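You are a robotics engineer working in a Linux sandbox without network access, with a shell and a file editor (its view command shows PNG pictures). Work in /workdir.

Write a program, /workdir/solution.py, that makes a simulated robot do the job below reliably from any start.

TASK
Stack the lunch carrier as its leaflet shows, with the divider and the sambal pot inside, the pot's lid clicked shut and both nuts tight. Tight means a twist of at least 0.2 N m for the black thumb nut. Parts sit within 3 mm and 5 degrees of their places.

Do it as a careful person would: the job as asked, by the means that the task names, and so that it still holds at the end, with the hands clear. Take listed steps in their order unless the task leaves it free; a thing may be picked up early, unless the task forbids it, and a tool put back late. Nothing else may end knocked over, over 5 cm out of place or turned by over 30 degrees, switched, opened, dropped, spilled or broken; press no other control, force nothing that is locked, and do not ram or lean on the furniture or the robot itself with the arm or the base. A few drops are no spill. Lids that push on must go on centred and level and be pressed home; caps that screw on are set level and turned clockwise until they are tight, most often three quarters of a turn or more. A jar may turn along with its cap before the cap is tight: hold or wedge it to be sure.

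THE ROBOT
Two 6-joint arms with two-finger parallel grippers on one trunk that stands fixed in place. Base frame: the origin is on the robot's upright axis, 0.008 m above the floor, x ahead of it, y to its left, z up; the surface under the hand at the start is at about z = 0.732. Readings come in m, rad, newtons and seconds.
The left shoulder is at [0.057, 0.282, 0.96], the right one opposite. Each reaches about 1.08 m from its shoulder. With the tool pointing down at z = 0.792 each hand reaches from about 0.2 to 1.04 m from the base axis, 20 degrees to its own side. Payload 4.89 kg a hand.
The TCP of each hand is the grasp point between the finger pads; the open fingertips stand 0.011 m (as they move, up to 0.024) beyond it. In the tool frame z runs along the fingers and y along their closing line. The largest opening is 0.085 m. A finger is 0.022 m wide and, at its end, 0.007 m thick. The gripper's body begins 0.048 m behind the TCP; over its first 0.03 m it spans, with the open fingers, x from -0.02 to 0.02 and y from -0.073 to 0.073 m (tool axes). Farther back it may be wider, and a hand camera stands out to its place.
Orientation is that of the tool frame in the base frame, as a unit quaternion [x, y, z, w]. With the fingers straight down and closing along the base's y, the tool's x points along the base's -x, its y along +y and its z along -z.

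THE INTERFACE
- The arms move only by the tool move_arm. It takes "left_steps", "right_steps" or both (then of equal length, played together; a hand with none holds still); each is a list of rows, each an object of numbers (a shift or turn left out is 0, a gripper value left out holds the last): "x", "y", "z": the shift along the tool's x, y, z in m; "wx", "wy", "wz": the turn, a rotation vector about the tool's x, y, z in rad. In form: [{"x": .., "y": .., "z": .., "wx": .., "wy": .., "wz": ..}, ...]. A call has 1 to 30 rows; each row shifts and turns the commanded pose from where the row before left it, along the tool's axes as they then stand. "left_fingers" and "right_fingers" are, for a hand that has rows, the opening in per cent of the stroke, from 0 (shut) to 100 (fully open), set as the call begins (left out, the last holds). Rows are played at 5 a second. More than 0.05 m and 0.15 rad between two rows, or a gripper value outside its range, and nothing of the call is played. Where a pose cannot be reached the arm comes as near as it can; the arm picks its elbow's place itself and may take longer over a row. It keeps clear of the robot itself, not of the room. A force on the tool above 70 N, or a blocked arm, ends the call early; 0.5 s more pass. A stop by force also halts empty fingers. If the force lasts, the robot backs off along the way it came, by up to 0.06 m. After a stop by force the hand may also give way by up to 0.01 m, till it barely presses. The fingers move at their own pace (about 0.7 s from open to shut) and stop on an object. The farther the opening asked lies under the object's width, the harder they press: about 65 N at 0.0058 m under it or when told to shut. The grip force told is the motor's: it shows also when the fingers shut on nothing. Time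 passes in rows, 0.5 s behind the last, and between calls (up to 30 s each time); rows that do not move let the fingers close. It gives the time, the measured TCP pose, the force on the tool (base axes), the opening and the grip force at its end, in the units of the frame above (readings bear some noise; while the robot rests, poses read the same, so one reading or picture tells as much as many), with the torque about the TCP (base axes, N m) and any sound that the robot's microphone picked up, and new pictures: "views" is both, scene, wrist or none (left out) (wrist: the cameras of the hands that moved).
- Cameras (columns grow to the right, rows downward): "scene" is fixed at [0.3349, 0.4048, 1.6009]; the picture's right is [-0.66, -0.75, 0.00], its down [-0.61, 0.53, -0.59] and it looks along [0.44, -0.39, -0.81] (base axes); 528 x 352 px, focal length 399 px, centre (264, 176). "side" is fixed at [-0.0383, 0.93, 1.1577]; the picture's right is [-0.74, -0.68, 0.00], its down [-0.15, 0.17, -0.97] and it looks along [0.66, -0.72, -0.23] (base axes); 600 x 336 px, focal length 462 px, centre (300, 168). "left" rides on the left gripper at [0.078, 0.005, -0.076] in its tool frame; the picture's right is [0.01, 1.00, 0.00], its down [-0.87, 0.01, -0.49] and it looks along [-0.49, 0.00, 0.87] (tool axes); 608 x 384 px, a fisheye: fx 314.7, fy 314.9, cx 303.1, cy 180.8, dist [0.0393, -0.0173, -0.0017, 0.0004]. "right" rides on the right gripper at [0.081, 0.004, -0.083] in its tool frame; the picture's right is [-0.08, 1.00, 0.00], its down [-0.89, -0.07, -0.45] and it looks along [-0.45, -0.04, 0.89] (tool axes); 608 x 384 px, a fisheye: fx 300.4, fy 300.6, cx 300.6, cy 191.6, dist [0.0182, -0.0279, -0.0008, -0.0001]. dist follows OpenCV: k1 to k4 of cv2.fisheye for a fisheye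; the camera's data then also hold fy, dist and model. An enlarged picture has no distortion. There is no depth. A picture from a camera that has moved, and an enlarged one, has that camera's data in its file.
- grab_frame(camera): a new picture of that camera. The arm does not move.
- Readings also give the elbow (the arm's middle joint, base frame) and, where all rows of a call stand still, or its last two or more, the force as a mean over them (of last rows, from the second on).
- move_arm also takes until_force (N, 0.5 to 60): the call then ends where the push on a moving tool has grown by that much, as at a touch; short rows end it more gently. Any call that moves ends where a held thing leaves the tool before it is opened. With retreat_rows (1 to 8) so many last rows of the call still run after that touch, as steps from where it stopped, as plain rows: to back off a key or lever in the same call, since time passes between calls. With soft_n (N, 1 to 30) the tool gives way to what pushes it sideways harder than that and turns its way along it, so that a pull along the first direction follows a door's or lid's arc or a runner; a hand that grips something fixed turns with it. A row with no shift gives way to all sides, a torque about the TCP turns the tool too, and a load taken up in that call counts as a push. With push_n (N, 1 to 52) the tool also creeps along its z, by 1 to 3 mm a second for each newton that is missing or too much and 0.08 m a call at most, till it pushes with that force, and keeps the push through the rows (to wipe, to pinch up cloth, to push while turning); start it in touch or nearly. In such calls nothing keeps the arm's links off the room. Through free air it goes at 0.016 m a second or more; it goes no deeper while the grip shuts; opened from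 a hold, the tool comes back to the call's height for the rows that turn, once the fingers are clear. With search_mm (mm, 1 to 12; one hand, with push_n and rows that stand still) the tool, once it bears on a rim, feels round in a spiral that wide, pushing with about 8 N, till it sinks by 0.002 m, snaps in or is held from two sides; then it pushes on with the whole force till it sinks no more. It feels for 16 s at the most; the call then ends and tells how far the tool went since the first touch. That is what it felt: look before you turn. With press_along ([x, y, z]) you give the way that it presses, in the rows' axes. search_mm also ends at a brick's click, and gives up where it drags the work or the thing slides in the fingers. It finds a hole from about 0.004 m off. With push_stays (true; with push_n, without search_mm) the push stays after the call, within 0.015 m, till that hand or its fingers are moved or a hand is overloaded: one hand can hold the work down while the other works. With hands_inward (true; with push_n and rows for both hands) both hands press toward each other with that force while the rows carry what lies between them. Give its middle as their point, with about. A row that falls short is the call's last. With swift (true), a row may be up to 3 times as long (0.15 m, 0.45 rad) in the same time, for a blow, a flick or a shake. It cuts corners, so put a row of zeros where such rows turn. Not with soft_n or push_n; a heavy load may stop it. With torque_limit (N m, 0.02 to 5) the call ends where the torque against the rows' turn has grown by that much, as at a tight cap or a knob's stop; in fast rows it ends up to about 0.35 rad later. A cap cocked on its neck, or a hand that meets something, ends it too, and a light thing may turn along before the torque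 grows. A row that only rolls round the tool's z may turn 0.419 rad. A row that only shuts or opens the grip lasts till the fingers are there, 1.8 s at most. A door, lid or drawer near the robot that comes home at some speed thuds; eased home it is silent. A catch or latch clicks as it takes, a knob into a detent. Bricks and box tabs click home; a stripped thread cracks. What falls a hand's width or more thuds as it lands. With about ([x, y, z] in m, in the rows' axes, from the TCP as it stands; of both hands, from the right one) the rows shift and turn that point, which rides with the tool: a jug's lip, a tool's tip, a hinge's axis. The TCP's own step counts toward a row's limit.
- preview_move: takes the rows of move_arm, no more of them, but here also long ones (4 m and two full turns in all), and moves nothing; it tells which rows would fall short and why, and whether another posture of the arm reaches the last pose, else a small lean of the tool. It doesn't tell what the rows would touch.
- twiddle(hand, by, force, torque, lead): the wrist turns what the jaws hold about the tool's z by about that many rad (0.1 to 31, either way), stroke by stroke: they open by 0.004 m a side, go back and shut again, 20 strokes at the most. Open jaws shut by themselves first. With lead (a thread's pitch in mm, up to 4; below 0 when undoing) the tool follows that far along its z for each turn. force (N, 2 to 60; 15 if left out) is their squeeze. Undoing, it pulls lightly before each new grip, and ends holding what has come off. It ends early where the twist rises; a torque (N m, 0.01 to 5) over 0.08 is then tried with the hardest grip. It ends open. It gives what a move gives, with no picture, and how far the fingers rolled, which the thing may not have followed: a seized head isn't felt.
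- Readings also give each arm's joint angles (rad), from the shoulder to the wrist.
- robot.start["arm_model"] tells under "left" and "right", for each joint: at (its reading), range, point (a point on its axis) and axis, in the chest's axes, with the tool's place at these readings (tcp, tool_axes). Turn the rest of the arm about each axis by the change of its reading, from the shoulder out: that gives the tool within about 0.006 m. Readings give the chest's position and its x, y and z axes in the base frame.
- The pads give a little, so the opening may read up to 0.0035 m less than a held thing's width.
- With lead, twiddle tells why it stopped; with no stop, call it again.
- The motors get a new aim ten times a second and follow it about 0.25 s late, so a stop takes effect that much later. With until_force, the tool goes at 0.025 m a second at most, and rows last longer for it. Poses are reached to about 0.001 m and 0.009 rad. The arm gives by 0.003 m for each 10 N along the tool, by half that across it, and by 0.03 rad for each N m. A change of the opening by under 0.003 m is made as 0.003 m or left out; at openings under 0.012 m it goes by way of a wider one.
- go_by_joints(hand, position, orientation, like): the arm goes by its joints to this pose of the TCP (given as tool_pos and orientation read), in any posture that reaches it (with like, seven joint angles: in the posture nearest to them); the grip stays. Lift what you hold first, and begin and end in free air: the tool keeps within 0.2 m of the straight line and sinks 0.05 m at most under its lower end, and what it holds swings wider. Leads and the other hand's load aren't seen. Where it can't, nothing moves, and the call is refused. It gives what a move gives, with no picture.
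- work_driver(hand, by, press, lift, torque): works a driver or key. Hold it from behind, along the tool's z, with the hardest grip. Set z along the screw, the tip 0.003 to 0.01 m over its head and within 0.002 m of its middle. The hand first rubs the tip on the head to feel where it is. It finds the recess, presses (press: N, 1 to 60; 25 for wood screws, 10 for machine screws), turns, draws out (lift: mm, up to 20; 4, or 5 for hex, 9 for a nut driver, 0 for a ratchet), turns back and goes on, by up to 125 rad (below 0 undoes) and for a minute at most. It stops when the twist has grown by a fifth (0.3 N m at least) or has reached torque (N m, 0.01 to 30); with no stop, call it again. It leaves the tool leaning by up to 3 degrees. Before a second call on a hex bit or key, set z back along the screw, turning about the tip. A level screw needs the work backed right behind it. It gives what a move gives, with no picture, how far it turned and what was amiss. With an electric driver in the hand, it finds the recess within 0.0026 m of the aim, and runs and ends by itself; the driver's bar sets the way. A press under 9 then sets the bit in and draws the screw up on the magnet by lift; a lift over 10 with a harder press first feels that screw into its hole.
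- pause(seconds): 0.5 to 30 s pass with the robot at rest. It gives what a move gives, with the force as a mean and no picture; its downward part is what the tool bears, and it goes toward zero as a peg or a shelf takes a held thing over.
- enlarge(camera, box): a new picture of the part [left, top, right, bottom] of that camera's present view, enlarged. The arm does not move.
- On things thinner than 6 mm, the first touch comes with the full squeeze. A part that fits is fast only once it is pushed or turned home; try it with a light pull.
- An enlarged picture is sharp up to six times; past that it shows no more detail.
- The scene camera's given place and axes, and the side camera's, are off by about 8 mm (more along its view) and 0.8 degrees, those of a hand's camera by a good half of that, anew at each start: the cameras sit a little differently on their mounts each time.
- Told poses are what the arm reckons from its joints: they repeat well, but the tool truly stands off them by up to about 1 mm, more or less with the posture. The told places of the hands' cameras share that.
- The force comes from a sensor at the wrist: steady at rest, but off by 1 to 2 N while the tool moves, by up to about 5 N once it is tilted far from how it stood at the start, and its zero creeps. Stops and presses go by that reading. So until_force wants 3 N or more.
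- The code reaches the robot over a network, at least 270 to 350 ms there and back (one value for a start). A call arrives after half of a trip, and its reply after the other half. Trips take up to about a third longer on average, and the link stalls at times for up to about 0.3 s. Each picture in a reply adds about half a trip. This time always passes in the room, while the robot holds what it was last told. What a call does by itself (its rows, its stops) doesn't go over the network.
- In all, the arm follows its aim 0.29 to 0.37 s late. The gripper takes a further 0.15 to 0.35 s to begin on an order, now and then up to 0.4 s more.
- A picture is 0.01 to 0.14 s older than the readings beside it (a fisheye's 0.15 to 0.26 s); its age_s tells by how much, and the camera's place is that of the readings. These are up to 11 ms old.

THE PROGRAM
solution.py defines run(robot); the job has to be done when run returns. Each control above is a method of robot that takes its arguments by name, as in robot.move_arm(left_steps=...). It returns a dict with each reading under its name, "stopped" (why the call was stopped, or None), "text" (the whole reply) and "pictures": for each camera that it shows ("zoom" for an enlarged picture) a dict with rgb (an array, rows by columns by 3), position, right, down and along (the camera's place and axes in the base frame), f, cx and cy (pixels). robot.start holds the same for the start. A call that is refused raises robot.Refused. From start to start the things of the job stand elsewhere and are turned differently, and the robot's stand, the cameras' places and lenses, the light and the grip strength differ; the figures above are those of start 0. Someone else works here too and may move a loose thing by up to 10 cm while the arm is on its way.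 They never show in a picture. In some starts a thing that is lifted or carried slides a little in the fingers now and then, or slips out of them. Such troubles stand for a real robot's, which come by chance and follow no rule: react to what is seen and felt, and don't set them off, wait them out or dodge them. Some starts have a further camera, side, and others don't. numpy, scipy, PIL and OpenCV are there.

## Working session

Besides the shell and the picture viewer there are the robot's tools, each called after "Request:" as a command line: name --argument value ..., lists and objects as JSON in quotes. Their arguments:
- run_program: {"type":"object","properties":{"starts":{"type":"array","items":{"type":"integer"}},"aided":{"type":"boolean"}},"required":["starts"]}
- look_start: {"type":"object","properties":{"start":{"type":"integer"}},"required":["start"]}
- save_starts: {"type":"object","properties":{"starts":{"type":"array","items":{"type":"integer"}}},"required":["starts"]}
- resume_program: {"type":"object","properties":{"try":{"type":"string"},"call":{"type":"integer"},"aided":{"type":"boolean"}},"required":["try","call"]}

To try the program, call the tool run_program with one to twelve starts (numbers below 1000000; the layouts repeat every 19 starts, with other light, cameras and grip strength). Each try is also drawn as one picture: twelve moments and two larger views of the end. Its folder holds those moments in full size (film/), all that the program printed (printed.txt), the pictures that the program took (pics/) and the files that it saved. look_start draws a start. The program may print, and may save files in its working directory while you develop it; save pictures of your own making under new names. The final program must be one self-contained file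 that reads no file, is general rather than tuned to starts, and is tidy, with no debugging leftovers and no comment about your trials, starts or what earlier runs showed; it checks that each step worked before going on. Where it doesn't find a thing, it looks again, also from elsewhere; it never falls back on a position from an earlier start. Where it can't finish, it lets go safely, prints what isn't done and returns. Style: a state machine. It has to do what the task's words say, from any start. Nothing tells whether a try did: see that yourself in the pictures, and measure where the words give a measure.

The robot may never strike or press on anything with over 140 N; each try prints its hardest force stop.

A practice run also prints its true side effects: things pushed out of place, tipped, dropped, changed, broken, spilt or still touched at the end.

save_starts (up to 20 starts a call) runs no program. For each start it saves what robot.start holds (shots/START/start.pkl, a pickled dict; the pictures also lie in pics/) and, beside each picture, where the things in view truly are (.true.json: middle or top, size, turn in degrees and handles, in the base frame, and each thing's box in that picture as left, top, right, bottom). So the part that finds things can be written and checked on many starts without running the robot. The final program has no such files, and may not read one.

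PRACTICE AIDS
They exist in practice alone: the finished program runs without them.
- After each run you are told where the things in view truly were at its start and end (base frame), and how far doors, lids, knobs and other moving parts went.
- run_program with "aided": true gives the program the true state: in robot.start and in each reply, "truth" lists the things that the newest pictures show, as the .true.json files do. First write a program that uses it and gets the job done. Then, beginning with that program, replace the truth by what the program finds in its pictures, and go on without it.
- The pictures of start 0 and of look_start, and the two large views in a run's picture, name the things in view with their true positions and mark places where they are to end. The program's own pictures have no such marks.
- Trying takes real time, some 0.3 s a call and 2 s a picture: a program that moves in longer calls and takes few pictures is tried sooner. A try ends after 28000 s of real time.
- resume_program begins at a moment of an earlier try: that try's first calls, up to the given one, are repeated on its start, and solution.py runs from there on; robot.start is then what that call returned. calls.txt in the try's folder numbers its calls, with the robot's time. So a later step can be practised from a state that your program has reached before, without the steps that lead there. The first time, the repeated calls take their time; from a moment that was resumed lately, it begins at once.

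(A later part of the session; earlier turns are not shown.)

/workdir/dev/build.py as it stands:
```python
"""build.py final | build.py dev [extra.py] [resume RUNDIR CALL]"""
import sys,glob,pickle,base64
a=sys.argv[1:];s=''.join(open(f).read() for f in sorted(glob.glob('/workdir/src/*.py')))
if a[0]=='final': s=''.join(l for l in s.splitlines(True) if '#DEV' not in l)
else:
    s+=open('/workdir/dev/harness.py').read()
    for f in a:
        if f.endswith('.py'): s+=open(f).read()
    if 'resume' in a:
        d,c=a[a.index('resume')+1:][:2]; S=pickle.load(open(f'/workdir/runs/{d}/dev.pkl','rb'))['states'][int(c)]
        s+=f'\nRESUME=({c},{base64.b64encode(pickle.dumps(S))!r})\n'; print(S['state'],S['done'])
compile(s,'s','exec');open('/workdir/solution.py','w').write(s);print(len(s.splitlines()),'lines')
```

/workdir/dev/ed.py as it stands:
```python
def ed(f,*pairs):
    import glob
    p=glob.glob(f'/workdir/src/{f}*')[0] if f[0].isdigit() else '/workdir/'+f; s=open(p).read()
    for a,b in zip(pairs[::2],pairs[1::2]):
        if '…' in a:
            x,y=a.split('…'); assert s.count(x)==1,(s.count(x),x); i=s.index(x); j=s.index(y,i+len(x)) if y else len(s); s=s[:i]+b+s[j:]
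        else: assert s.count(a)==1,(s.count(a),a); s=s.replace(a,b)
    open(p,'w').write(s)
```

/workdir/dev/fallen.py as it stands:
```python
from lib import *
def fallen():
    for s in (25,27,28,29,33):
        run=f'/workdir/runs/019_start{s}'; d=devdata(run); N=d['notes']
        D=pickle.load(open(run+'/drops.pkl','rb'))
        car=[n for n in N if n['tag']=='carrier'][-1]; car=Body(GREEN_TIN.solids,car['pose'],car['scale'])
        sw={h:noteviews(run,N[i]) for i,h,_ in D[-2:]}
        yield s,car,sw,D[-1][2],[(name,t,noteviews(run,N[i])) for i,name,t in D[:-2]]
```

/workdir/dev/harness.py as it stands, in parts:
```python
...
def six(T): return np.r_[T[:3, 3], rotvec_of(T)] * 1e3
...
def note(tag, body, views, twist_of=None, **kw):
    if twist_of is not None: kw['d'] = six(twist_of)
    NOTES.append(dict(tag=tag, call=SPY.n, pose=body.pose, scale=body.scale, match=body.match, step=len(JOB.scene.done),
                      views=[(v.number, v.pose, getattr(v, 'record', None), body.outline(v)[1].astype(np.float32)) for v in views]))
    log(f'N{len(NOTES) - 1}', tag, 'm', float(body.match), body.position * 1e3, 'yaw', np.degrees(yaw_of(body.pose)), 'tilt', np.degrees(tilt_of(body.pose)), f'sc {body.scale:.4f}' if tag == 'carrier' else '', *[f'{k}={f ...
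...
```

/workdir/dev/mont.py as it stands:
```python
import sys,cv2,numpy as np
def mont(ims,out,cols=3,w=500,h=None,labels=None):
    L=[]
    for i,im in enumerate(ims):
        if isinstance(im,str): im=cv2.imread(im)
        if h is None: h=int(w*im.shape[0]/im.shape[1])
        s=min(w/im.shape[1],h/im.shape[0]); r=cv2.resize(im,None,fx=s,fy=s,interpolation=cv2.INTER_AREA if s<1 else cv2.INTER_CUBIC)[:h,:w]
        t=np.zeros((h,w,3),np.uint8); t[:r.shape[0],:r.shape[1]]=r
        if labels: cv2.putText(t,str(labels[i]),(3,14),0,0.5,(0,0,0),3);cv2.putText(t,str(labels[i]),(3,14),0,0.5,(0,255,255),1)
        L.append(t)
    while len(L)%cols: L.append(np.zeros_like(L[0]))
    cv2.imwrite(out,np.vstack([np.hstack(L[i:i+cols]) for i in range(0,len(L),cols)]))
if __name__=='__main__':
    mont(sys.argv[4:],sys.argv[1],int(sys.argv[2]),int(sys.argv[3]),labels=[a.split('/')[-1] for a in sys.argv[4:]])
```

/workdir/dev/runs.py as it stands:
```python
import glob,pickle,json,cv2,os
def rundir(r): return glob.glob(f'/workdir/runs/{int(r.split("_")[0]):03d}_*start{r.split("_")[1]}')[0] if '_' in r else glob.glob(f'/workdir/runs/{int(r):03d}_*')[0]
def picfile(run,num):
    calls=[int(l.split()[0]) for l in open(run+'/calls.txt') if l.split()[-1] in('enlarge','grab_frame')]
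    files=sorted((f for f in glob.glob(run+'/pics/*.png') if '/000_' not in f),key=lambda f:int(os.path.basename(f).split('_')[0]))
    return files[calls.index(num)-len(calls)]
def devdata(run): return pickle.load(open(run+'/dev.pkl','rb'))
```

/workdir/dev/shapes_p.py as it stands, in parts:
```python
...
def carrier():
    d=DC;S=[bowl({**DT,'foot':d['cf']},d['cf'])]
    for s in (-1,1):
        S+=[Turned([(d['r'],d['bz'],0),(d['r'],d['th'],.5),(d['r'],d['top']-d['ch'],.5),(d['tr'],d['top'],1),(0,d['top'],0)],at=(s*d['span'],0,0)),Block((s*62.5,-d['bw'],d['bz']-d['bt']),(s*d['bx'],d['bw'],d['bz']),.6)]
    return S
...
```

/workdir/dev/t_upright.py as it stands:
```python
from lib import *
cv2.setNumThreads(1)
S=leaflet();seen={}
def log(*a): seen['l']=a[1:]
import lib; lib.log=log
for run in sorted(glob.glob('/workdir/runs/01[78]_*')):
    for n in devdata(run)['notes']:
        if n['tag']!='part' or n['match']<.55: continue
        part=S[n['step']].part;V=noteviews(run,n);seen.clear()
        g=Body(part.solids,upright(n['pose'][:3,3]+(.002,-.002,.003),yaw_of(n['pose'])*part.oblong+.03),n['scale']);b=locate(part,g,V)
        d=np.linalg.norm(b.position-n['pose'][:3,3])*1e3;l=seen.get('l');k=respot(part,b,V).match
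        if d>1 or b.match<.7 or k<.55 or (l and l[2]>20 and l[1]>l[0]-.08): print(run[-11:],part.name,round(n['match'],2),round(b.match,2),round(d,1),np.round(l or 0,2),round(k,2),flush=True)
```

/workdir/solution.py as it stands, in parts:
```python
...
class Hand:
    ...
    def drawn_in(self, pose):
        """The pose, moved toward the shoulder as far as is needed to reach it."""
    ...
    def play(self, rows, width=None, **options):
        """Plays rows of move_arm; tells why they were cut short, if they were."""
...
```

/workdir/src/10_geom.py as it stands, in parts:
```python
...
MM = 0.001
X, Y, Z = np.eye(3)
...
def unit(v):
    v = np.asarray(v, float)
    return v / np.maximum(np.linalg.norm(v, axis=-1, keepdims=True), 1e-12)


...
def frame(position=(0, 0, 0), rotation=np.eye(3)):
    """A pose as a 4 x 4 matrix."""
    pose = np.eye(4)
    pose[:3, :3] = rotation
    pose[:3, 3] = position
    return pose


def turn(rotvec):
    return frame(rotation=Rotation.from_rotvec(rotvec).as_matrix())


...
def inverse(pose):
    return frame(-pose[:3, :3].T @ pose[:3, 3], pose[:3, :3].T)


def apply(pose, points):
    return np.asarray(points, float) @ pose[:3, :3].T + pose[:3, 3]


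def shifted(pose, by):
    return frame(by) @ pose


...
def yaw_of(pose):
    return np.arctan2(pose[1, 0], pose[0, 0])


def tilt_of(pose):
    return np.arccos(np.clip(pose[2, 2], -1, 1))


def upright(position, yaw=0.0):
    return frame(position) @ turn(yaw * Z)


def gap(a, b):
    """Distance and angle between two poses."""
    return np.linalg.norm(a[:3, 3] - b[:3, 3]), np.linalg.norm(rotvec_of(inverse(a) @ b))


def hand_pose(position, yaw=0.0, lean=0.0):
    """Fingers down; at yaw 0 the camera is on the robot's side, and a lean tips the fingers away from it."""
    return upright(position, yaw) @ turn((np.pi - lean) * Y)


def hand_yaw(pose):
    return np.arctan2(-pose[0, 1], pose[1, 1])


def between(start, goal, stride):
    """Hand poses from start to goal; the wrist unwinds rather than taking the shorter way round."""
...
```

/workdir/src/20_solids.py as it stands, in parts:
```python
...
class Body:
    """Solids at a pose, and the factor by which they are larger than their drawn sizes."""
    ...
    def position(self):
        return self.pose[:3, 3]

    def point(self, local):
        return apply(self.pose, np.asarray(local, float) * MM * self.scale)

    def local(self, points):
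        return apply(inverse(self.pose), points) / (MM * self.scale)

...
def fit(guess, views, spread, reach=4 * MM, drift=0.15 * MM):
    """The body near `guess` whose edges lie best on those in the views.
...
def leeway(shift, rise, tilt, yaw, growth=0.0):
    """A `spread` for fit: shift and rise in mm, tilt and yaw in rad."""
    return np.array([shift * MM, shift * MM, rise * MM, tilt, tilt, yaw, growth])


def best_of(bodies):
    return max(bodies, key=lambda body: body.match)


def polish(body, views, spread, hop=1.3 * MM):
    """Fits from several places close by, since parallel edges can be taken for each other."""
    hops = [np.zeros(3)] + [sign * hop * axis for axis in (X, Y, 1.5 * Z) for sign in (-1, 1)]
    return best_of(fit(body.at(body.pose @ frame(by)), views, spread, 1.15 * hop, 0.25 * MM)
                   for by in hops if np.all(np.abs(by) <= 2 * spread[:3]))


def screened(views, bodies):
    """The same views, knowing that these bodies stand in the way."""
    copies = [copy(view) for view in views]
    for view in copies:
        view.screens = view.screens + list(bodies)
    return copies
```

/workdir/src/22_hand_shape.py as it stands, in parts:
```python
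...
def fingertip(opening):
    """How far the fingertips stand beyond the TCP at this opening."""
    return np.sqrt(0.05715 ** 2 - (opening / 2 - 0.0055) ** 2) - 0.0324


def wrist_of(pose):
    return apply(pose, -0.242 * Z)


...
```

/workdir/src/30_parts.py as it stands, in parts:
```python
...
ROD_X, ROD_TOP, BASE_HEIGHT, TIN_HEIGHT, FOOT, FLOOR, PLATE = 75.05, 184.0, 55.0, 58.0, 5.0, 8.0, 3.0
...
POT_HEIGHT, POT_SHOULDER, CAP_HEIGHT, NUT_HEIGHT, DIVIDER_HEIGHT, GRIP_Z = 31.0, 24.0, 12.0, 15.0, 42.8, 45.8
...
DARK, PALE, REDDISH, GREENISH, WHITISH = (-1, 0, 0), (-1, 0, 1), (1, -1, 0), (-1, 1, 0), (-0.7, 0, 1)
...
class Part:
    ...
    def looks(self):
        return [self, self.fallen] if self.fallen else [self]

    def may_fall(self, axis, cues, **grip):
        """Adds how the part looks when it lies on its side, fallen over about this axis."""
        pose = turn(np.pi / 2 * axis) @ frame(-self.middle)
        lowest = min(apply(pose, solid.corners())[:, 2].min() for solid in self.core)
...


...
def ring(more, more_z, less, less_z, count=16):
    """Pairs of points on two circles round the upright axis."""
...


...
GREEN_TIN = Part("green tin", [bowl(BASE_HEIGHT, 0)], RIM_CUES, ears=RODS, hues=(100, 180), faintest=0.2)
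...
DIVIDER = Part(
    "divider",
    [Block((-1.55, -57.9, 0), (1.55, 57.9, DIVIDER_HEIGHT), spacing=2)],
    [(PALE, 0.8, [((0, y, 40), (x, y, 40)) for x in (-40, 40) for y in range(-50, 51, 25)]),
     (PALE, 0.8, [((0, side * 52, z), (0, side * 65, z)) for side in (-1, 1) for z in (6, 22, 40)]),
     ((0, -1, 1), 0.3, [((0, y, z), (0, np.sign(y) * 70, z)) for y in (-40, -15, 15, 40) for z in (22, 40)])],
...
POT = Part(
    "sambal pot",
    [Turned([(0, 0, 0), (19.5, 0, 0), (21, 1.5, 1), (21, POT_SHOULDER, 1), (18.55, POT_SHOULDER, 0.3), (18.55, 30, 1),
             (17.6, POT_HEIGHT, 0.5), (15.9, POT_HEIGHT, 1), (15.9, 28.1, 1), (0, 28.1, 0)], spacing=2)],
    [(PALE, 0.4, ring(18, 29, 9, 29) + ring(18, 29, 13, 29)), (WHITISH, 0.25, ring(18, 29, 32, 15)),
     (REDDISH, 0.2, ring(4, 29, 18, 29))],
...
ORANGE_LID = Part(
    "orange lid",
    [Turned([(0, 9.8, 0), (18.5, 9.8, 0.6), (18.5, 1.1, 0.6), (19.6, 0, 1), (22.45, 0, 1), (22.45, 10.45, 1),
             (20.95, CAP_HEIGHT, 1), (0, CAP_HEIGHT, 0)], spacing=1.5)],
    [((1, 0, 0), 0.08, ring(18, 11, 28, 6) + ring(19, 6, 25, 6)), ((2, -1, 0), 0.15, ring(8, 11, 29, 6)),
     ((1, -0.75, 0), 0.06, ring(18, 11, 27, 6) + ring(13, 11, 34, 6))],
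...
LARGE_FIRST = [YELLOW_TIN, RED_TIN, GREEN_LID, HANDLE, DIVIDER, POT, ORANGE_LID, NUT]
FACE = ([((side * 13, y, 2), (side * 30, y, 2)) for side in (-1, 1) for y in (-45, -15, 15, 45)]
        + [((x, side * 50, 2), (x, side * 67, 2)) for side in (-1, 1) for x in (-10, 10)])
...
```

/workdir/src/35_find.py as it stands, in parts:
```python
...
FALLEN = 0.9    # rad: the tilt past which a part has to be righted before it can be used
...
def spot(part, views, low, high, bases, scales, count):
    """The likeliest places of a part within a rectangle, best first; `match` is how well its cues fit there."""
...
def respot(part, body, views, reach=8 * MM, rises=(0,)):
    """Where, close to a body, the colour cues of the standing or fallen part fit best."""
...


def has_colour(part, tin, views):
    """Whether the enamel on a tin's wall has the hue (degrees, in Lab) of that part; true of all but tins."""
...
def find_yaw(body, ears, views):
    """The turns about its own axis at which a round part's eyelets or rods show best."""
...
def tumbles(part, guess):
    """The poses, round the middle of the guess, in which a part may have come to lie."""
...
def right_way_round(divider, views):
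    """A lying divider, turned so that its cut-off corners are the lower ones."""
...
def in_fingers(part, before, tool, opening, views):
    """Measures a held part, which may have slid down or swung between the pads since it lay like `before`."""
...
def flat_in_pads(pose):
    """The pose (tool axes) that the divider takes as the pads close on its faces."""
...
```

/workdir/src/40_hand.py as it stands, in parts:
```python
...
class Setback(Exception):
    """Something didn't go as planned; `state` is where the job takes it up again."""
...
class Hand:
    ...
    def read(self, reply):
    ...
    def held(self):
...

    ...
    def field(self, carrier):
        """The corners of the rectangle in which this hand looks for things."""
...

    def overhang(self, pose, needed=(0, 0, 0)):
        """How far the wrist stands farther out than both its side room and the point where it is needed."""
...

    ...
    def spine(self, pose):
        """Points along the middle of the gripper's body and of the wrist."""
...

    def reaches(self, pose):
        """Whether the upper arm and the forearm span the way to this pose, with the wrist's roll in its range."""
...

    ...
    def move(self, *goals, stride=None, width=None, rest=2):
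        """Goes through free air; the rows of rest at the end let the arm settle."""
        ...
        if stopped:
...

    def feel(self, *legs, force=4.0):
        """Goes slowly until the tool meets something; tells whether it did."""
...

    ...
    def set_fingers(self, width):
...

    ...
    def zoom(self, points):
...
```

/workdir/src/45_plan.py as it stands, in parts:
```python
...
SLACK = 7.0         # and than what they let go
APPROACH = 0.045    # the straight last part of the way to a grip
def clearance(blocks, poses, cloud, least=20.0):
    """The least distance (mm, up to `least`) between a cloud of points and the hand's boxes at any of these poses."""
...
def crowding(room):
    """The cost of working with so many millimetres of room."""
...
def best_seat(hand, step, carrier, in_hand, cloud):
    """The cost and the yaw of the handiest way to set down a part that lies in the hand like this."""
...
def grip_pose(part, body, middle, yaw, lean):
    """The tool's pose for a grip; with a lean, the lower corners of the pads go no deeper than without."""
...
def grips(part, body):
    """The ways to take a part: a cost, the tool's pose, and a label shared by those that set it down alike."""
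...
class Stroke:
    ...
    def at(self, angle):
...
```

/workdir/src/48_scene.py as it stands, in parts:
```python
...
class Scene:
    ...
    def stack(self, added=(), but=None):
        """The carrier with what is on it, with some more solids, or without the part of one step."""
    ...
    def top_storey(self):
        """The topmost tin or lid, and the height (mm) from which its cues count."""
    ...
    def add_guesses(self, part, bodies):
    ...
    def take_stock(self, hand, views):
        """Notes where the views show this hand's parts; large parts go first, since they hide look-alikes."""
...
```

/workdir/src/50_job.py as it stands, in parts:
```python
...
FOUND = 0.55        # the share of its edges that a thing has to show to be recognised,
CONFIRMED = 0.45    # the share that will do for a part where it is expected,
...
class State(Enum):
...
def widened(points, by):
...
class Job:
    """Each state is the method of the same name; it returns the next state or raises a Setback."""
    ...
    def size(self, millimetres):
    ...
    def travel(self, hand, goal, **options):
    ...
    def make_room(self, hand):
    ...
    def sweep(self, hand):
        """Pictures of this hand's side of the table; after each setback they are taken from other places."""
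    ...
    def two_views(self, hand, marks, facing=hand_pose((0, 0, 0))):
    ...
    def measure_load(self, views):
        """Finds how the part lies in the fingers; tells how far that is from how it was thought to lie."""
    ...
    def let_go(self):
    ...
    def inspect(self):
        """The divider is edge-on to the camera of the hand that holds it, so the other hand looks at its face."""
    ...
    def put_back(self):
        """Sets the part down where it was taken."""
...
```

```bash
cd /workdir && . dev/env; python - <<'E'
from ed import ed
ed('20','''        self.match = 0.0
''','''        self.match = self.evidence = 0.0
''','''weights=weights)
    return body
''','''weights=weights)
        body.evidence = body.match * weights.sum()
    return body
''','''    the share of its edges that were found."""''','''    the share of its edges that were found, `evidence` their amount."""''')
ed('35','def locate(…def in_fingers','''def rough_fit(part, guess, views, growth):
    """The part's core, fitted from several poses round the guess."""
    pose, top = guess.pose, frame(part.height * MM * guess.scale * Z)
    spread = leeway(6, 8, 0.25 if part is POT else 0.08, 0.08, growth)
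    sight = unit(np.mean([view.eye for view in views], axis=0) - guess.position)
    starts = [shifted(pose, by * MM * sight) for by in (0, -8, 8)]
    starts += [pose @ top @ turn(0.9 * spread[3] * axis) @ inverse(top) for axis in (X, -X, Y, -Y)]
    return best_of(fit(Body(part.core, start, guess.scale), views, spread, 7 * MM, 0.3 * MM) for start in starts)


def levelled(part, body, views, growth):
    """The body fitted anew, as if it lay squarely on level ground."""
    up = body.pose[2, :3]
    axis = np.sign(up) * (np.abs(up) == np.abs(up).max())
    slant = np.arccos(min(axis @ up, 1))
    pivot = frame(part.middle * (2 if axis[2] > 0 else 1) * MM * body.scale)
    level = body.at(body.pose @ pivot @ turn(slant * unit(np.cross(axis, up))) @ inverse(pivot))
    level = polish(level, views, np.r_[np.full(3, 2 * MM), 0.03 * np.abs(axis), growth])
    return level if slant < 0.03 or level.match > body.match - 0.04 else body


def locate(part, guess, views, growth=0.0):
    """Measures a part that stands or lies within a centimetre or two of the guess."""
    body = rough_fit(part, guess, views, growth)
    for rise, enough in ((0, 0.85), (-15, 0.6), (15, 0.6)):
        if part.holds and body.match < enough:
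            tumbled = best_of(fit(body.at(shifted(start, rise * MM * Z)), views, leeway(6, 6, 0.2, 0.2), 8 * MM, 0.3 * MM)
                              for start in tumbles(part, guess))
            tumbled = rough_fit(part, tumbled, views, growth)
            log("tumbled", body.match, tumbled.match, np.degrees(tilt_of(tumbled.pose)), tumbled.evidence / (body.evidence + 1))  #DEV
            if tumbled.match > body.match + 0.06 and tumbled.evidence > body.evidence:
                body = tumbled
    if part.ears:
        behind = screened(views, [body])
        ears = best_of(fit(Body(part.ears, body.pose @ turn(yaw * Z), body.scale), behind,
                           leeway(0.4, 0.4, 0.004, 0.03), 2 * MM) for yaw in find_yaw(body, part.ears, behind))
        body = Body(part.solids, body.pose @ turn(yaw_of(inverse(body.pose) @ ears.pose) * Z), body.scale)
    body = levelled(part, polish(body, views, leeway(2, 2, 0.05, 0.03, growth)), views, growth)
    return right_way_round(body, views) if part is DIVIDER and tilt_of(body.pose) > FALLEN else body


''')
ed('30','''ORANGE_LID.may_fall(X, [((2, -1, 0), 0.15, ring(3, 22, 29, 22)), ((1, -0.75, 0), 0.06, ring(4, 22, 27, 22))], depth=4)
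''','''ORANGE_LID.may_fall(X, [(colour, 1.5 * clear, ring(4, 22, 28, 22)) for colour, clear, _ in ORANGE_LID.cues], depth=4)
''')
E
sed -i 's/l\[1\]>l\[0\]-.08/l[1]>l[0]-.03 and l[3]>.8/' dev/t_upright.py; pkill -f t_upright; (python dev/t_upright.py > /tmp/up.txt 2>&1 &) ; timeout 550 python dev/t_fallen.py; cat /tmp/up.txt
```

```text
25 divider 90 0.93f* 0.61* 0.47f 0.42f 0.41f | re [0. 0. 1.] m 0.78 tilt 90.0 [-0.9  0.3  2. ] like 0.95 8+2s
25 orange lid 180 0.80f 0.79f* 0.78* 0.74f 0.72f | re [-4.  0.  9.] m 0.74 tilt 180.0 [-0.9  0.8  1.7] like 0.94 1+3s
25 red tin 6 0.74 0.62* 0.41 0.14 | re [-12.   1.  19.] m 0.84 tilt 6.0 [-0.5 -0.1 -0.7] like 0.53 0+2s
25 handle 13 0.47 0.43f 0.42f 0.41f 0.41* | re [ -4. -10.  17.] m 0.3 tilt 41.0 [  1.7 -11.2  -6.5] like 0.38 8+11s
25 thumb nut 0 0.90 0.89f 0.62f 0.56f 0.51 | 
27 divider 90 0.92f* 0.58* 0.52f 0.51f 0.47f | re [ 0. -0.  1.] m 0.72 tilt 90.0 [-1.  -0.6  2.3] like 0.95 9+2s
27 yellow tin 6 0.55 0.40* 0.32 0.17 | re [ 0.  2. -3.] m 0.69 tilt 6.0 [-0.6 -0.1 -0.4] like 0.43 0+3s
27 orange lid 0 0.86* 0.84f 0.76f* 0.70f 0.68f | re [ 0. -1.  2.] m 0.92 tilt 0.0 [-0.7 -0.9  1.6] like 0.93 2+3s
27 handle 91 0.58f* 0.46 0.43 0.43f 0.43f | re [ 3. -1.  2.] m 0.73 tilt 90.0 [-1.  -1.1  1.7] like 0.53 9+5s
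28 divider 90 0.91f* 0.74* 0.53f 0.51 0.50f | re [ 1. -3.  1.] m 0.65 tilt 90.0 [-0.7 -0.2  2. ] like 0.95 8+2s
28 orange lid 0 0.90* 0.86f* 0.84f 0.77f 0.76f | re [-3. -2.  8.] m 0.98 tilt 0.0 [-0.1 -0.7  0.6] like 0.94 1+2s
28 handle 91 0.48f* 0.42 0.42f 0.41f 0.41f | re [-1.  0. 13.] m 0.66 tilt 90.0 [-0.8 -0.9  1.5] like 0.49 8+5s
28 thumb nut 0 0.73 0.73f 0.54f 0.52f 0.52 | 
29 divider 90 0.77f* 0.46f 0.45* 0.37f 0.35f | re [1. 2. 0.] m 0.72 tilt 90.0 [0.2 0.1 1.3] like 0.95 9+2s
33 divider 78 0.88f* 0.62* 0.48f* 0.39f 0.39f | re [-3.  1.  8.] m 0.86 tilt 75.0 [-0.7 -0.2  2.1] like 0.93 9+1s
33 yellow tin 8 0.73 0.50 0.44* 0.14 | re [-1.  1.  3.] m 0.74 tilt 8.0 [0.8 0.1 0.4] like 0.46 0+3s
33 orange lid 0 0.85* 0.81f 0.78f* 0.64f 0.59 | re [ 1. -0. -0.] m 0.98 tilt 0.0 [-0.2  0.2  0.2] like 0.91 2+1s
33 handle 91 0.53f* 0.43f 0.43f 0.41f 0.38 | re [-1. 10. 12.] m 0.64 tilt 90.0 [-0.1  0.3  0.5] like 0.44 9+12s
33 thumb nut 90 0.67f 0.60f* 0.59 0.52f 0.51f | re [  8.   1. -15.] m 0.83 tilt 90.0 [0.2 0.3 0.8] like 0.68 1+2s
33 thumb nut 90 0.67f 0.60f* 0.59 0.52f 0.51f | re [  8.   1. -15.] m 0.83 tilt 90.0 [0.3 0.4 0.8] like 0.68 1+2s
017_start19 green lid 0.66 0.66 0.0 [0.64 0.64 0.54 0.99] 0.9
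017_start36 yellow tin 0.7 0.7 0.0 [0.59 0.67 6.39 1.13] 0.45
017_start37 divider 0.7 0.9 4.6 0 0.76
017_start37 green lid 0.66 0.66 0.0 [0.62 0.61 0.29 0.99] 0.92
018_start20 green lid 0.67 0.67 0.0 [0.64 0.63 0.28 0.98] 0.93
```

```bash
cd /workdir && . dev/env; cat /tmp/up.txt | tail -n +6; grep -c "best_righting" src/45*.py; python - <<'E'
from ed import ed
ed('30','''    def may_fall(''','''    def stance_at(self, scale):
        return frame(self.stance[:3, 3] * MM * scale, self.stance[:3, :3])

    def may_fall(''','''DIVIDER.may_fall(Y, [(PALE, 0.6, FACE), ((0, -1, 1), 0.25, FACE)], width=DIVIDER_HEIGHT, squeezes=(2.5, 4), depth=5)
''','''DIVIDER.may_fall(
    Y, [(PALE, 0.6, FACE), ((0, -1, 1), 0.25, FACE)], width=DIVIDER_HEIGHT, squeezes=(3.5, 4.5), depth=4.5,
    holds=[((0, y, 1.55), side * np.pi / 2, 0.42 - abs(y) / 100) for y in (-42, 42, -26, 26) for side in (-1, 1)])
''','''    oblong=True, holds=[(GRIP_Z''','''    oblong=True, faintest=0.35, holds=[(GRIP_Z''')
ed('35','''        stance = frame(part.stance[:3, 3] * MM * scale, part.stance[:3, :3])
''','','@ stance, scale))','@ part.stance_at(scale), scale))')
ed('40','''    def grip(self, width, squeezes):
        """Closes on a thing no harder than is needed to hold it; tells whether it is held."""
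''','''    def grip(self, width, squeezes, firm=2.2):
        """Closes on a thing in steps until the grip's force passes `firm`; tells whether the thing is held."""
''','self.grasp > 2.2','self.grasp > firm')
ed('45','''GAPE = 15.0 …APPROACH''','''SLACK = 7.0         # mm by which the fingers open wider than what they let go
''','def grips(…@dataclass','''def grips(part, body):
    """The ways to take a part: a cost, the tool's pose, and a label shared by those that set it down alike."""
    lying = body.at(body.pose @ inverse(part.stance_at(body.scale)))
    for index, (middle, yaw, cost) in enumerate(part.holds):
        for lean in (0, 0.15, 0.3, 0.45, 0.53, 0.6, -0.3):
            tool = grip_pose(part, lying, middle, yaw, lean)
            awkward = 0.8 * abs(lean) + 0.06 * hand_yaw(tool) ** 2 + 3 * tool[2, 1] ** 2
            yield cost + awkward, tool, (0 if part.is_round else index, lean)


def access_cost(hand, blocks, tool, table, cloud):
    """The cost of bringing the hand's boxes to this pose along the tool's axis, clear of the table and the cloud."""
    before = tool @ frame(-APPROACH * Z)
    corners = np.vstack([block.corners() for block in blocks]) * MM
    if (not all(hand.reaches(pose) for pose in (tool, before, shifted(tool, APPROACH * Z)))
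            or np.any(apply(tool, corners)[:, 2] < table + np.clip(-0.45 * corners[:, 2], -9 * MM, 15 * MM))
            or hand.spine(tool)[:, 2].min() < table + 0.07):
        return np.inf
    return 20 * hand.overhang(before, tool[:3, 3]) + crowding(clearance(blocks, between(tool, before, 0.02), cloud))


def best_grip(hand, part, body, table, cloud, seat_cost=lambda in_hand: 0.0):
    """The cost and the tool's pose of the grip that leaves most room, both here and where the part is to go."""
    blocks = hand.blocks((part.width * body.scale + part.gape) * MM)
    best, seat_costs = (np.inf, None), {}
    for cost, tool, label in sorted(grips(part, body), key=lambda grip: grip[0]):
        cost += 20 * hand.overhang(hand_pose(tool[:3, 3]), body.position)
        if cost < best[0]:
            cost += access_cost(hand, blocks, tool, table, cloud)
        if cost < best[0] and label not in seat_costs:
            seat_costs[label] = seat_cost(inverse(tool) @ body.pose)
        if cost < best[0] and cost + seat_costs[label] < best[0]:
            best = cost + seat_costs[label], tool
    return best


def foot_of(body):
    """The point under a body's middle at the height of its lowest corner."""
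    corners = body.corners()
    return np.r_[corners.mean(axis=0)[:2], corners[:, 2].min()]


def best_righting(hand, part, body, places, table, cloud):
    """How to turn a fallen part up by a right angle, in that the hand leans from one side over to the other.

    Gives the cost, the tool's pose for the grip, and the part's pose when it is set down at one of the places."""
    blocks = hand.blocks((part.width * body.scale + part.gape) * MM)
    depth = part.depth * body.scale * MM
    upside_down = tilt_of(body.pose) > 2.2
    bearing = np.arctan2(body.pose[1, 2], body.pose[0, 2])
    yaws = bearing + np.arange(0, 6.2, np.pi / 6 if tilt_of(body.pose) > 3 else np.pi)
    best, setting = (np.inf, None, None), {}
    for yaw, lean in product(yaws, np.arange(-1.05, 0.71, 0.175)):
        middle = body.point(part.holds[0][0])
        middle[2] = max(middle[2], foot_of(body)[2] + depth * np.cos(lean) + (9 * abs(np.sin(lean)) + 2) * MM)
        tool = hand_pose(middle, yaw, lean) @ frame((depth - fingertip(part.width * body.scale * MM)) * Z)
        in_hand = inverse(tool) @ body.pose
        needed = np.arctan2(-in_hand[0, 2], -in_hand[2, 2])
        needed -= upside_down * np.copysign(np.pi / 2, needed)
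        last = round(float(np.clip(needed, -1.0, 0.62)), 2)
        cost = 0.06 * hand_yaw(tool) ** 2 + 0.3 * (lean ** 2 + last ** 2) + 15 * (needed - last) ** 2
        if abs(needed - last) > 0.45 or cost >= best[0]:
            continue
        cost += access_cost(hand, blocks, tool, table, cloud)
        for place, turned in product(places, np.arange(-1.8, 1.9, 0.6)):
            if cost + 0.06 * turned ** 2 < best[0]:
                rest = hand_pose((0, 0, 0), turned, last) @ in_hand
                rest = shifted(rest, place - foot_of(body.at(rest)))
                total = cost + 0.06 * turned ** 2 + access_cost(hand, blocks, rest @ inverse(in_hand), table, cloud)
                if total < best[0]:
                    best = total, tool, rest
    return best


def best_meeting(giver, taker, table, cloud, seat_cost):
    """The poses in which one hand offers the divider, slanting with its top edge up, and the other takes it."""
    roll = turn(-np.copysign(np.pi / 4, giver.load.pose[1, 2]) * X)
    best = np.inf, None, None
    for yaw in np.arange(-2.2, 2.21, 0.275):
        offer = hand_pose((0.56, 0, 1.02), yaw) @ roll
        aside = giver.side * wrist_of(offer)[1]
        if aside > 0.06 and giver.reaches(offer):
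            near = np.vstack([cloud, Body(giver.blocks(giver.opening + SLACK * MM), offer).cloud()])
            cost, grip = best_grip(taker, DIVIDER, giver.load.at(offer @ giver.load.pose), table, near, seat_cost)
            if cost - 5 * aside < best[0]:
                best = cost - 5 * aside, offer, grip
    return best[1:]


''')
ed('48','    def on_top(…    def add_guesses','''    def is_placed(self, part, body):
        """Whether this is a part that an earlier step has put in its place."""
        return any(step.part is part and np.linalg.norm(self.carrier.local(body.position) - step.seat) < 14
                   for step in self.done)

    def on_top(self, part, views):
        """Where these views of the carrier show the part lying in its topmost tin or on its lid."""
        top, base = self.top_storey()
        middle = self.carrier.point((PLATE if top is GREEN_TIN else base + FLOOR) * Z)
        return [body for look in part.looks if not part.ears
                for body in spot(look, views, middle[:2] - 0.06, middle[:2] + 0.06, [middle[2]], [self.carrier.scale], 2)]

    def strayed(self, part, hand, views):
        """Where these views of the table show the part fallen over, or lying on other things."""
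        bases = self.table + np.array([0, 0.012, 0.03, 0.05] if part.fallen else [0.025, 0.04, 0.055])
        found = spot(part.looks[-1], views, *hand.field(self.carrier), bases, [self.carrier.scale], 3)
        return [body for body in found if has_colour(part, body, views)]

''','''        self.guesses[part] = sorted(self.guesses[part] + bodies, key=lambda body: -body.match)
''','''        likely = [body for body in bodies if body.match > part.faintest]
        self.guesses[part] = sorted(self.guesses[part] + likely, key=lambda body: -body.match)
''','''if body.match > part.faintest and has_colour(part, body, views)]''','''if has_colour(part, body, views)]''',
'''                body.match -= 0.3 * (np.linalg.norm(others - body.position[:2], axis=1).min() < 10 * MM)
''','''                if np.linalg.norm(others - body.position[:2], axis=1).min() < 10 * MM:
                    body.match -= min(0.3, 0.9 * (body.match - part.faintest))
''')
ed('50','PATIENCE = 8 ','PATIENCE = 12','''    INSPECT = auto()
''','''    HAND_OVER = auto()
    INSPECT = auto()
''','''        self.target = self.seat = None
''','''        self.target = self.home = self.rest = self.seat = None
''','''    def other(self, hand):''','''    @property
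    def part(self):
        """The part of the present step, as it is held standing or fallen over."""
        fallen = self.target is not None and tilt_of(self.target.pose) > FALLEN
        return self.step.part.looks[-1 if fallen else 0]

    def other(self, hand):''','in_fingers(self.step.part,','in_fingers(self.part,','''    def measure_carrier(''','''    def examine(self, guess):
        """The part near a guess, or None. One that doesn't stand plainly is looked at from a second side."""
        hand, part, views = self.hand, self.step.part, []
        for yaw in (0, 1.2 * hand.side):
            marks = widened(guess.corners(), 0.028 if part.ears or self.tries else 8 * MM)
            views += self.two_views(hand, marks, hand_pose((0, 0, 0), yaw))
            if self.tries:
                guess = respot(part, guess, views, 0.02, np.arange(-3, 4) * 8 * MM)
            body = locate(part, guess, views)
            alike = respot(part, body, views).match > part.faintest and has_colour(part, body, views)
            note("part", body, views, likeness=respot(part, body, views).match, alike=alike)  #DEV
            if not alike or body.match > FOUND and tilt_of(body.pose) < 0.33:
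                break
        return body if alike and body.match > FOUND and not self.scene.is_placed(part, body) else None

    def measure_carrier(''','''    def choose_seat(self):''','''    def seat_cost(self, hand):
        """What it costs this hand to seat the part, as a function of how that lies in its fingers."""
        cloud = self.scene.stack().cloud()
        return lambda in_hand: best_seat(hand, self.step, self.scene.carrier, in_hand, cloud)[0]

    def choose_grip(self):
        """The tool's pose for taking the part; notes where the part is set down if it can't be used as it is."""
        hand, part, body, scene = self.hand, self.part, self.target, self.scene
        cloud, self.rest = scene.cloud(but=body), body.pose
        if part is self.step.part:
            cost, grip = best_grip(hand, part, body, scene.table, cloud, self.seat_cost(hand))
        elif part is DIVIDER.fallen:
            cost, grip = best_grip(hand, part, body, scene.table, cloud)
        else:
            cost, grip, self.rest = best_righting(hand, part, body, scene.free_places(body), scene.table, cloud)
        log("grip", cost, None if grip is None else (hand_yaw(grip), np.pi - tilt_of(grip)), self.rest[:3, 3], tilt_of(self.rest))  #DEV
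        if cost == np.inf:
            raise Setback(f"there is no room to take the {part.name}", State.SEARCH)
        return grip

    def choose_seat(self):''','''        hand, part = self.hand, self.step.part
        hand.set_fingers(max(''','''        hand, part = self.hand, self.part
        hand.set_fingers(max(''','''        scene.take_stock(hand, self.sweep(hand))
…    def inspect(''','''        views = self.sweep(hand)
        scene.take_stock(hand, views)
        if self.target is not None or self.tries > 1:
            near_seat = [body] if body.match > FOUND else []
            scene.add_guesses(step.part, near_seat + scene.on_top(step.part, self.carrier_views)
                              + scene.strayed(step.part, hand, views))
        return State.FIND_PART

    def find_part(self):
        hand, part = self.hand, self.step.part
        self.make_room(hand)
        hand.set_fingers(self.size(part.width) + part.gape * MM)
        guesses = self.scene.guesses[part]
        for guess in [guess for guess in guesses[:6] if guess.match > (0.6 if self.tries else 0.8) * guesses[0].match]:
            body = self.examine(guess)
            if body:
                guesses[0] = self.target = body
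                return State.PICK
            guesses.pop(0)
        raise Setback(f"the {part.name} isn't where it was seen", State.SEARCH)

    def pick(self):
        hand, part, body = self.hand, self.part, self.target
        grip, fallen = self.choose_grip(), part is not self.step.part
        self.travel(hand, grip @ frame(-APPROACH * Z), width=self.size(part.width) + part.gape * MM if fallen else None)
        view, up = hand.zoom(widened(body.corners(), 8 * MM)), np.abs(body.pose[2, :3])
        near = fit(body, [view], np.r_[(2 - 1.7 * up) * MM, 0.02 * up, 0], 2.5 * MM)
        note("near", near, [view], moved=(near.position - body.position) / MM)  #DEV
        if near.match < CONFIRMED or gap(near.pose, body.pose)[0] > 3 * MM:
            raise Setback(f"the {part.name} has been moved", State.SEARCH)
        before, grip = hand.pose, near.pose @ inverse(body.pose) @ grip
        if hand.feel((grip, (3 if fallen else 5) * MM)) and gap(hand.pose, grip)[0] > 6 * MM * fallen:
            hand.move(before)
            raise Setback(f"the fingers met something on the way to the {part.name}", State.SEARCH)
        if not hand.grip(self.size(part.width), part.squeezes, 3.0 if self.tries else 2.2):
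            self.let_go()
            raise Setback(f"the fingers missed the {part.name}", State.FIND_PART)
        in_hand = inverse(hand.pose) @ near.pose
        hand.load, hand.heard = near.at(flat_in_pads(in_hand) if part is DIVIDER else in_hand), ""
        self.scene.guesses[self.step.part].pop(0)
        hand.move(shifted(hand.pose, APPROACH * Z), stride=0.01)
        self.measure_load([hand.zoom(widened(hand.held.corners(), 8 * MM))])
        if fallen:
            raise Setback(f"the {part.name} has to be righted", State.HAND_OVER if part is DIVIDER.fallen else State.SET_DOWN)
        return State.INSPECT

    def hand_over(self):
        """A divider that lay flat has been taken by its edges; the other hand takes it by its faces and goes on."""
        giver, taker, scene = self.hand, self.other(self.hand), self.scene
        self.make_room(giver)
        offer, grip = best_meeting(giver, taker, scene.table, scene.cloud(), self.seat_cost(taker))
        if offer is None:
            raise Setback("the hands can't meet", State.SET_DOWN)
        hold = inverse(offer @ giver.load.pose) @ grip
        self.travel(giver, offer)
        self.measure_load([giver.zoom(widened(giver.held.corners(), 8 * MM))])
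        grip = giver.held.pose @ hold
        log("meeting", hand_yaw(offer), hand_yaw(grip), six(hold))  #DEV
        way_in = [grip @ frame(-back * Z) for back in (0.12, APPROACH)]
        taker.move(*way_in, width=self.size(DIVIDER.width) + DIVIDER.gape * MM)
        if taker.feel((grip, 5 * MM)) or not taker.grip(self.size(DIVIDER.width), DIVIDER.squeezes):
            taker.move(way_in[0], width=DIVIDER.gape * MM)
            giver.read(taker.reply)
            raise Setback("the other hand missed the divider", State.SET_DOWN)
        taker.load = giver.held.at(flat_in_pads(inverse(taker.pose) @ giver.held.pose))
        self.let_go()
        self.step.hand = taker.name
        self.rest = frame(foot_of(self.target), (hand_pose((0, 0, 0)) @ taker.load.pose)[:3, :3])
        self.target = self.target.at(self.rest)
        giver.move(giver.pose @ frame(-0.08 * Z), rest=0)
        self.make_room(taker)
        return State.INSPECT

''','''    def put_back(self):…    def finish''','''    def set_down(self):
        """Sets the part down on the table, to take it anew."""
        hand = self.hand
        pose = self.rest @ inverse(hand.load.pose)
        self.make_room(hand)
        self.travel(hand, shifted(pose, APPROACH * Z))
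        hand.feel((shifted(pose, -4 * MM * Z), 3 * MM))
        body = hand.held
        body.match = 1.0
        self.let_go()
        self.scene.add_guesses(self.step.part, [body])
        return State.FIND_PART

''','    PUT_BACK = auto()','    SET_DOWN = auto()','''as it should be", State.PUT_BACK)''','''as it should be", State.SET_DOWN)''','self.put_back()','self.set_down()','self.target = self.home = self.rest','self.target = self.rest')
E
```

```text
018_start30 yellow tin 0.74 0.74 0.0 [0.73 0.73 5.39 0.99] 0.34
0
```

```bash
cd /workdir && . dev/env; python - <<'E'
from ed import ed
ed('48','''    def is_placed(''','''    def free_places(self, body):
        """Places where there is room to set this body down: in front of the carrier, or where it lies."""
        places = [np.array([0.5, self.carrier.position[1] + aside, self.table]) for aside in (0, -0.1, 0.1, -0.2)]
        room = np.linalg.norm(body.corners() - foot_of(body), axis=1).max() + 0.01
        cloud = self.cloud(but=body)
        return [place for place in places + [foot_of(body)] if np.linalg.norm(cloud - place, axis=1).min() > room]

    def is_placed(''')
ed('45','best, setting = (np.inf, None, None), {}','best = np.inf, None, None')
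E
cat > dev/t_right.py <<'E'
from lib import *
import types
cv2.setNumThreads(1)
def mkjob(run,done):
    d=devdata(run); S=[s for s in d['states'].values() if s['done']==done and s['state']=='FIND_PART'][0]
    st={'arm_model':S['arm_model'],'chest position':[0,0,.96],'pictures':{n:dict(h['lens'],rgb=np.zeros((384,608,3),np.uint8)) for n,h in S['hands'].items()}}
    for n in S['hands']: st.update({n+'_tool_pos':[.5,.3*(1 if n=='left' else -1),1],n+'_orientation':[0,1,0,0],n+'_opening':.04,n+'_grasp_force':0,n+'_force':[0,0,0],n+'_wrist_torque':[0,0,0]})
    job=Job(types.SimpleNamespace(start=st));sc=job.scene;steps=sc.to_do;sc.done,sc.to_do=steps[:done],steps[done:]
    def B(s,b): r=Body(s,b[0],b[1]);r.match=b[2];return r
    sc.carrier=B(GREEN_TIN.solids,S['carrier']);sc.guesses={p:[B(p.solids,b) for b in S['guesses'].get(p.name,[])] for p in LARGE_FIRST}
    for n,h in S['hands'].items(): job.hands[n].mount,job.hands[n].bracket=h['mount'],h['bracket']
    return job
if __name__=='__main__':
  rng=np.random.default_rng(1)
  for done,flip in ((0,0),(2,0),(2,1),(3,0),(3,1),(6,0),(7,0),(7,1)):
    out=[];t0=time.time()
    for s in (20,21,22,23,30,32):
        job=mkjob(f'/workdir/runs/018_start{s}',done);sc=job.scene;part=job.step.part;k=sc.carrier.scale
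        for rep in range(2):
            while True:
                pose=upright(sc.carrier.position+(rng.uniform(-.25,.13),rng.uniform(-.3,.1),0),rng.uniform(-3.2,3.2))@(frame(part.height*MM*k*Z)@turn(np.pi*X) if flip else part.fallen.stance_at(k))
                b=Body(part.solids,pose,k);sc.guesses[part][0]=job.target=b
                if np.linalg.norm(sc.cloud(but=b)[::3,None]-b.cloud()[::4],axis=2).min()>.012 and np.linalg.norm(b.position-sc.carrier.position)>.07: break
            try: g=job.choose_grip()
            except Setback: out.append('X(%.2f %.2f)'%tuple(b.position[:2]));continue
            lean=lambda T:np.arctan2(-T[2,0],-T[2,2]);h=job.hand;h.load=b.at(inverse(g)@b.pose)
            if part is DIVIDER:
                o,t=best_meeting(h,job.other(h),sc.table,sc.cloud(),job.seat_cost(job.other(h)))
                out.append(f'{hand_yaw(g):.1f}/{lean(g):.1f}>'+('NONE' if o is None else f'{hand_yaw(o):.1f},{hand_yaw(t):.1f}'))
            else: p=job.rest@inverse(h.load.pose);out.append(f'{hand_yaw(g):.1f}/{lean(g):.1f}>{hand_yaw(p):.1f}/{lean(p):.1f}t{np.degrees(tilt_of(job.rest)):.0f}')
            h.load=None
    print(part.name,flip,f'{(time.time()-t0)/12:.1f}s',' '.join(out),flush=True)
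E
timeout 550 python dev/t_right.py
```

```text
divider 0 1.4s -1.3/0.0>-0.0,-0.0 0.3/0.0>-2.2,0.9 0.0/0.0>-0.0,-0.0 X(0.86 0.02) 1.3/0.0>-2.2,0.9 0.7/0.0>-0.0,-0.0 0.0/0.2>-0.0,0.2 -0.4/0.0>-0.0,-0.0 0.7/0.0>-0.0,-0.0 0.4/0.0>1.1,-2.0 1.1/0.0>-0.0,-0.0 -0.3/0.0>-2.2,0.9Traceback (most recent call last):
  File "/workdir/dev/t_right.py", line 24, in <module>
    try: g=job.choose_grip()
           ~~~~~~~~~~~~~~~^^
  File "/workdir/src/50_job.py", line 203, in choose_grip
    log("grip", cost, None if grip is None else (hand_yaw(grip), np.pi - tilt_of(grip)), self.rest[:3, 3], tilt_of(self.rest))  #DEV
                                                                                         ~~~~~~~~~^^^^^^^
TypeError: 'NoneType' object is not subscriptable
```

```bash
cd /workdir && . dev/env; python - <<'E'
from ed import ed
ed('50','np.pi - tilt_of(grip)), self.rest[:3, 3], tilt_of(self.rest))','np.pi - tilt_of(grip), self.rest[:3, 3], tilt_of(self.rest)))')
E
timeout 550 python dev/t_right.py | tail -n +2
```

```text
sambal pot 0 0.2s 0.4/0.7>-0.0/-0.9t0 1.1/0.7>-0.0/-0.9t0 0.8/0.7>-0.0/-0.9t0 -0.4/0.7>-0.0/-0.9t0 0.1/-0.9>-0.0/0.6t4 0.7/0.7>-0.6/-0.9t0 0.2/0.7>-0.0/-0.9t0 2.1/0.5>-0.0/-1.0t3 X(0.93 -0.02) X(0.85 -0.14) X(0.82 -0.05) -0.1/0.7>-0.0/-0.9t0
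sambal pot 1 0.3s 0.2/0.7>-1.2/-0.9t90 0.1/0.7>-1.2/-0.9t90 -0.2/0.7>-0.0/-0.9t90 0.0/0.7>-0.0/-0.9t90 -0.8/-0.9>-0.0/0.6t94 0.7/0.5>-1.2/-1.0t93 0.1/0.7>-0.0/-0.9t90 -0.1/0.7>-0.0/-0.9t90 0.1/0.7>-0.0/-0.9t90 -0.0/0.7>-0.0/-0.9t90 0.3/0.7>-0.0/-0.9t90 -1.4/-0.9>-0.0/0.6t94
orange lid 0 0.1s -0.5/-1.0>-0.0/0.5t0 -0.7/0.7>-0.6/-0.9t0 -0.8/0.4>-0.0/-1.0t13 -0.4/0.7>-0.0/-0.9t0 -1.8/0.2>-1.2/-1.0t23 X(0.80 0.05) X(0.85 0.10) -1.0/0.7>-0.0/-0.9t0 -0.0/-0.9>-0.0/0.6t4 1.3/0.5>-0.0/-1.0t3 X(0.89 0.05) 0.5/0.7>-0.0/-0.9t0
orange lid 1 0.2s -0.9/-0.9>-0.0/0.6t94 0.0/0.7>-0.6/-0.9t90 -0.2/0.7>-0.0/-0.9t90 -0.2/0.7>-0.0/-0.9t90 -1.0/-0.9>-0.0/0.6t94 -0.1/0.5>-0.0/-1.0t93 -1.6/-0.9>-0.0/0.6t94 -0.3/0.7>-0.0/-0.9t90 0.5/0.7>-0.0/-0.9t90 -0.1/0.7>-0.0/-0.9t90 -0.1/0.7>-0.0/-0.9t90 -0.0/0.7>-0.0/-0.9t90
handle 0 0.1s 0.4/-0.7>-0.0/0.6t14 -0.8/-1.0>-0.0/0.5t0 1.5/0.5>-0.0/-1.0t3 0.1/0.5>-0.0/-1.0t3 X(0.82 -0.05) 0.8/0.5>-0.0/-1.0t3 X(0.82 -0.26) 1.2/0.5>-0.0/-1.0t3 1.8/0.5>-0.0/-1.0t3 -1.7/0.5>-0.0/-1.0t3 0.8/0.5>-0.0/-1.0t3 -1.0/0.4>-0.0/-1.0t13
thumb nut 0 0.1s 0.8/0.7>-0.0/-0.9t0 0.3/0.7>-0.0/-0.9t0 X(0.84 -0.08) -1.8/0.4>-0.0/-1.0t13 -0.2/-0.7>-0.0/0.6t14 1.8/0.5>-0.0/-1.0t3 -1.7/0.2>-0.0/-1.0t23 -1.4/0.7>-0.0/-0.9t0 -1.6/0.7>-0.0/-0.9t0 1.0/0.7>-0.0/-0.9t0 1.7/0.7>-0.0/-0.9t0 -1.4/-0.9>-0.0/0.6t4
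thumb nut 1 0.3s 0.0/0.7>-0.0/-0.9t90 -0.2/0.7>-0.0/-0.9t90 X(0.87 0.07) -0.1/0.7>-0.0/-0.9t90 0.2/0.5>-0.0/-1.0t93 -0.2/0.5>-0.0/-1.0t93 0.1/0.7>-0.0/-0.9t90 -0.2/0.7>-0.0/-0.9t90 X(0.92 0.03) 0.2/0.7>-0.0/-0.9t90 0.6/0.7>-0.0/-0.9t90 0.2/0.7>-0.0/-0.9t90
```

```bash
cd /workdir && . dev/env; python - <<'E'
from ed import ed
ed('45','''    before = tool @ frame(-APPROACH * Z)
    corners''','''    before, wrist = tool @ frame(-APPROACH * Z), hand.spine(tool)[-3:]
    corners''','''            or hand.spine(tool)[:, 2].min() < table + 0.07):
''','''            or wrist[:, 2].min() < table + 0.08 or np.linalg.norm(cloud[:, None] - wrist, axis=2).min() < 0.06):
''')
ed('50','''        if cost == np.inf:
            raise''','''        if cost == np.inf and self.tries > 1 and abs(body.position[1] - scene.carrier.position[1]) < 0.15:
            self.step.hand = self.other(hand).name
            raise Setback(f"the {hand.name} hand can't get at the {part.name}", State.FIND_PART)
        if cost == np.inf:
            raise''')
E
cat > dev/x_fall.py <<'E'

FELL = set(); _pick = Job.pick; _grips = grips; RNG = None
def forced_pick(job):
    global grips, RNG
    RNG = RNG or np.random.default_rng(int(SPY.start['left_tool_pos'][0] * 1e5) + SEED)
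    k, part, sc, h = len(job.scene.done), job.step.part, job.scene, job.hand
    if k in FELL or k not in WHICH: return _pick(job)
    if part.is_round: grips = lambda p, b: ((c + 3 * (l[1] != 0.45), t, l) for c, t, l in _grips(p, b))
    try: _pick(job)
    finally: grips = _grips
    FELL.add(k); cloud = sc.cloud()
    if part.is_round:
        flip = part is not POT and (k == 8 or part is ORANGE_LID)
        lean = np.arctan2(-h.load.pose[0, 2], -h.load.pose[2, 2]) - (1.88 if flip else 1.57)
        opts = [hand_pose((x, sc.carrier.position[1] + y, sc.table + (0.062 if flip else 0.04)), yaw, lean) for x in (0.46, 0.52) for y in (0.1, 0, -0.1, -0.2) for yaw in (-0.7, -0.35, 0, 0.35, 0.7)]
        c, P = min(((access_cost(h, h.blocks(0.08), P, sc.table, cloud) + RNG.uniform(0, .3), P) for P in opts), key=lambda o: o[0])
        if c == np.inf: log('NOFALL'); return State.INSPECT
    else:
        for _ in range(300):
            at = sc.carrier.position + (RNG.uniform(-.22, .1), RNG.uniform(-.25, .1), 0)
            if at[0] > 0.47 and np.linalg.norm(cloud[:, :2] - at[:2], axis=1).min() > (0.05 if part is DIVIDER else 0.09):
                P = h.drawn_in(hand_pose(at + 0.11 * Z, RNG.uniform(-1.5, 1.5)) @ turn(RNG.choice([-1, 1]) * 0.5 * X))
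                if clearance(h.blocks(), [P], cloud) > 15: break
    job.travel(h, h.drawn_in(shifted(P, 0.05 * Z)), rest=0); h.move(P)
    h.play([{}] * 6, h.opening + 0.014); h.load = None
    h.move(h.drawn_in(shifted(P, 0.06 * Z)), rest=0)
    log('FELL', part.name, [(t['centre'], t['tilt']) for t in SPY.grab_frame(camera='scene').get('truth', []) if part.name.split()[-1] in t['name']])
    job.setbacks[k] += 1
    return State.SEARCH
Job.pick = forced_pick
E
echo "WHICH=(0,2,3,6,7,8); SEED=0" > /tmp/w.py; python dev/build.py dev dev/x_fall.py /tmp/w.py; python dev/fake.py 8 | tail -2; python -m pyflakes solution.py 2>&1 | head
```

```text
2200 lines
INSERT RELEASE CHECK REACH_NUT STEADY RUN_DOWN LET_UP CHECK REACH_NUT STEADY RUN_DOWN TIGHTEN LET_UP CHECK REACH_NUT STEADY RUN_DOWN TIGHTEN LET_UP CHECK FINISH 164
python3.13: No module named pyflakes
```

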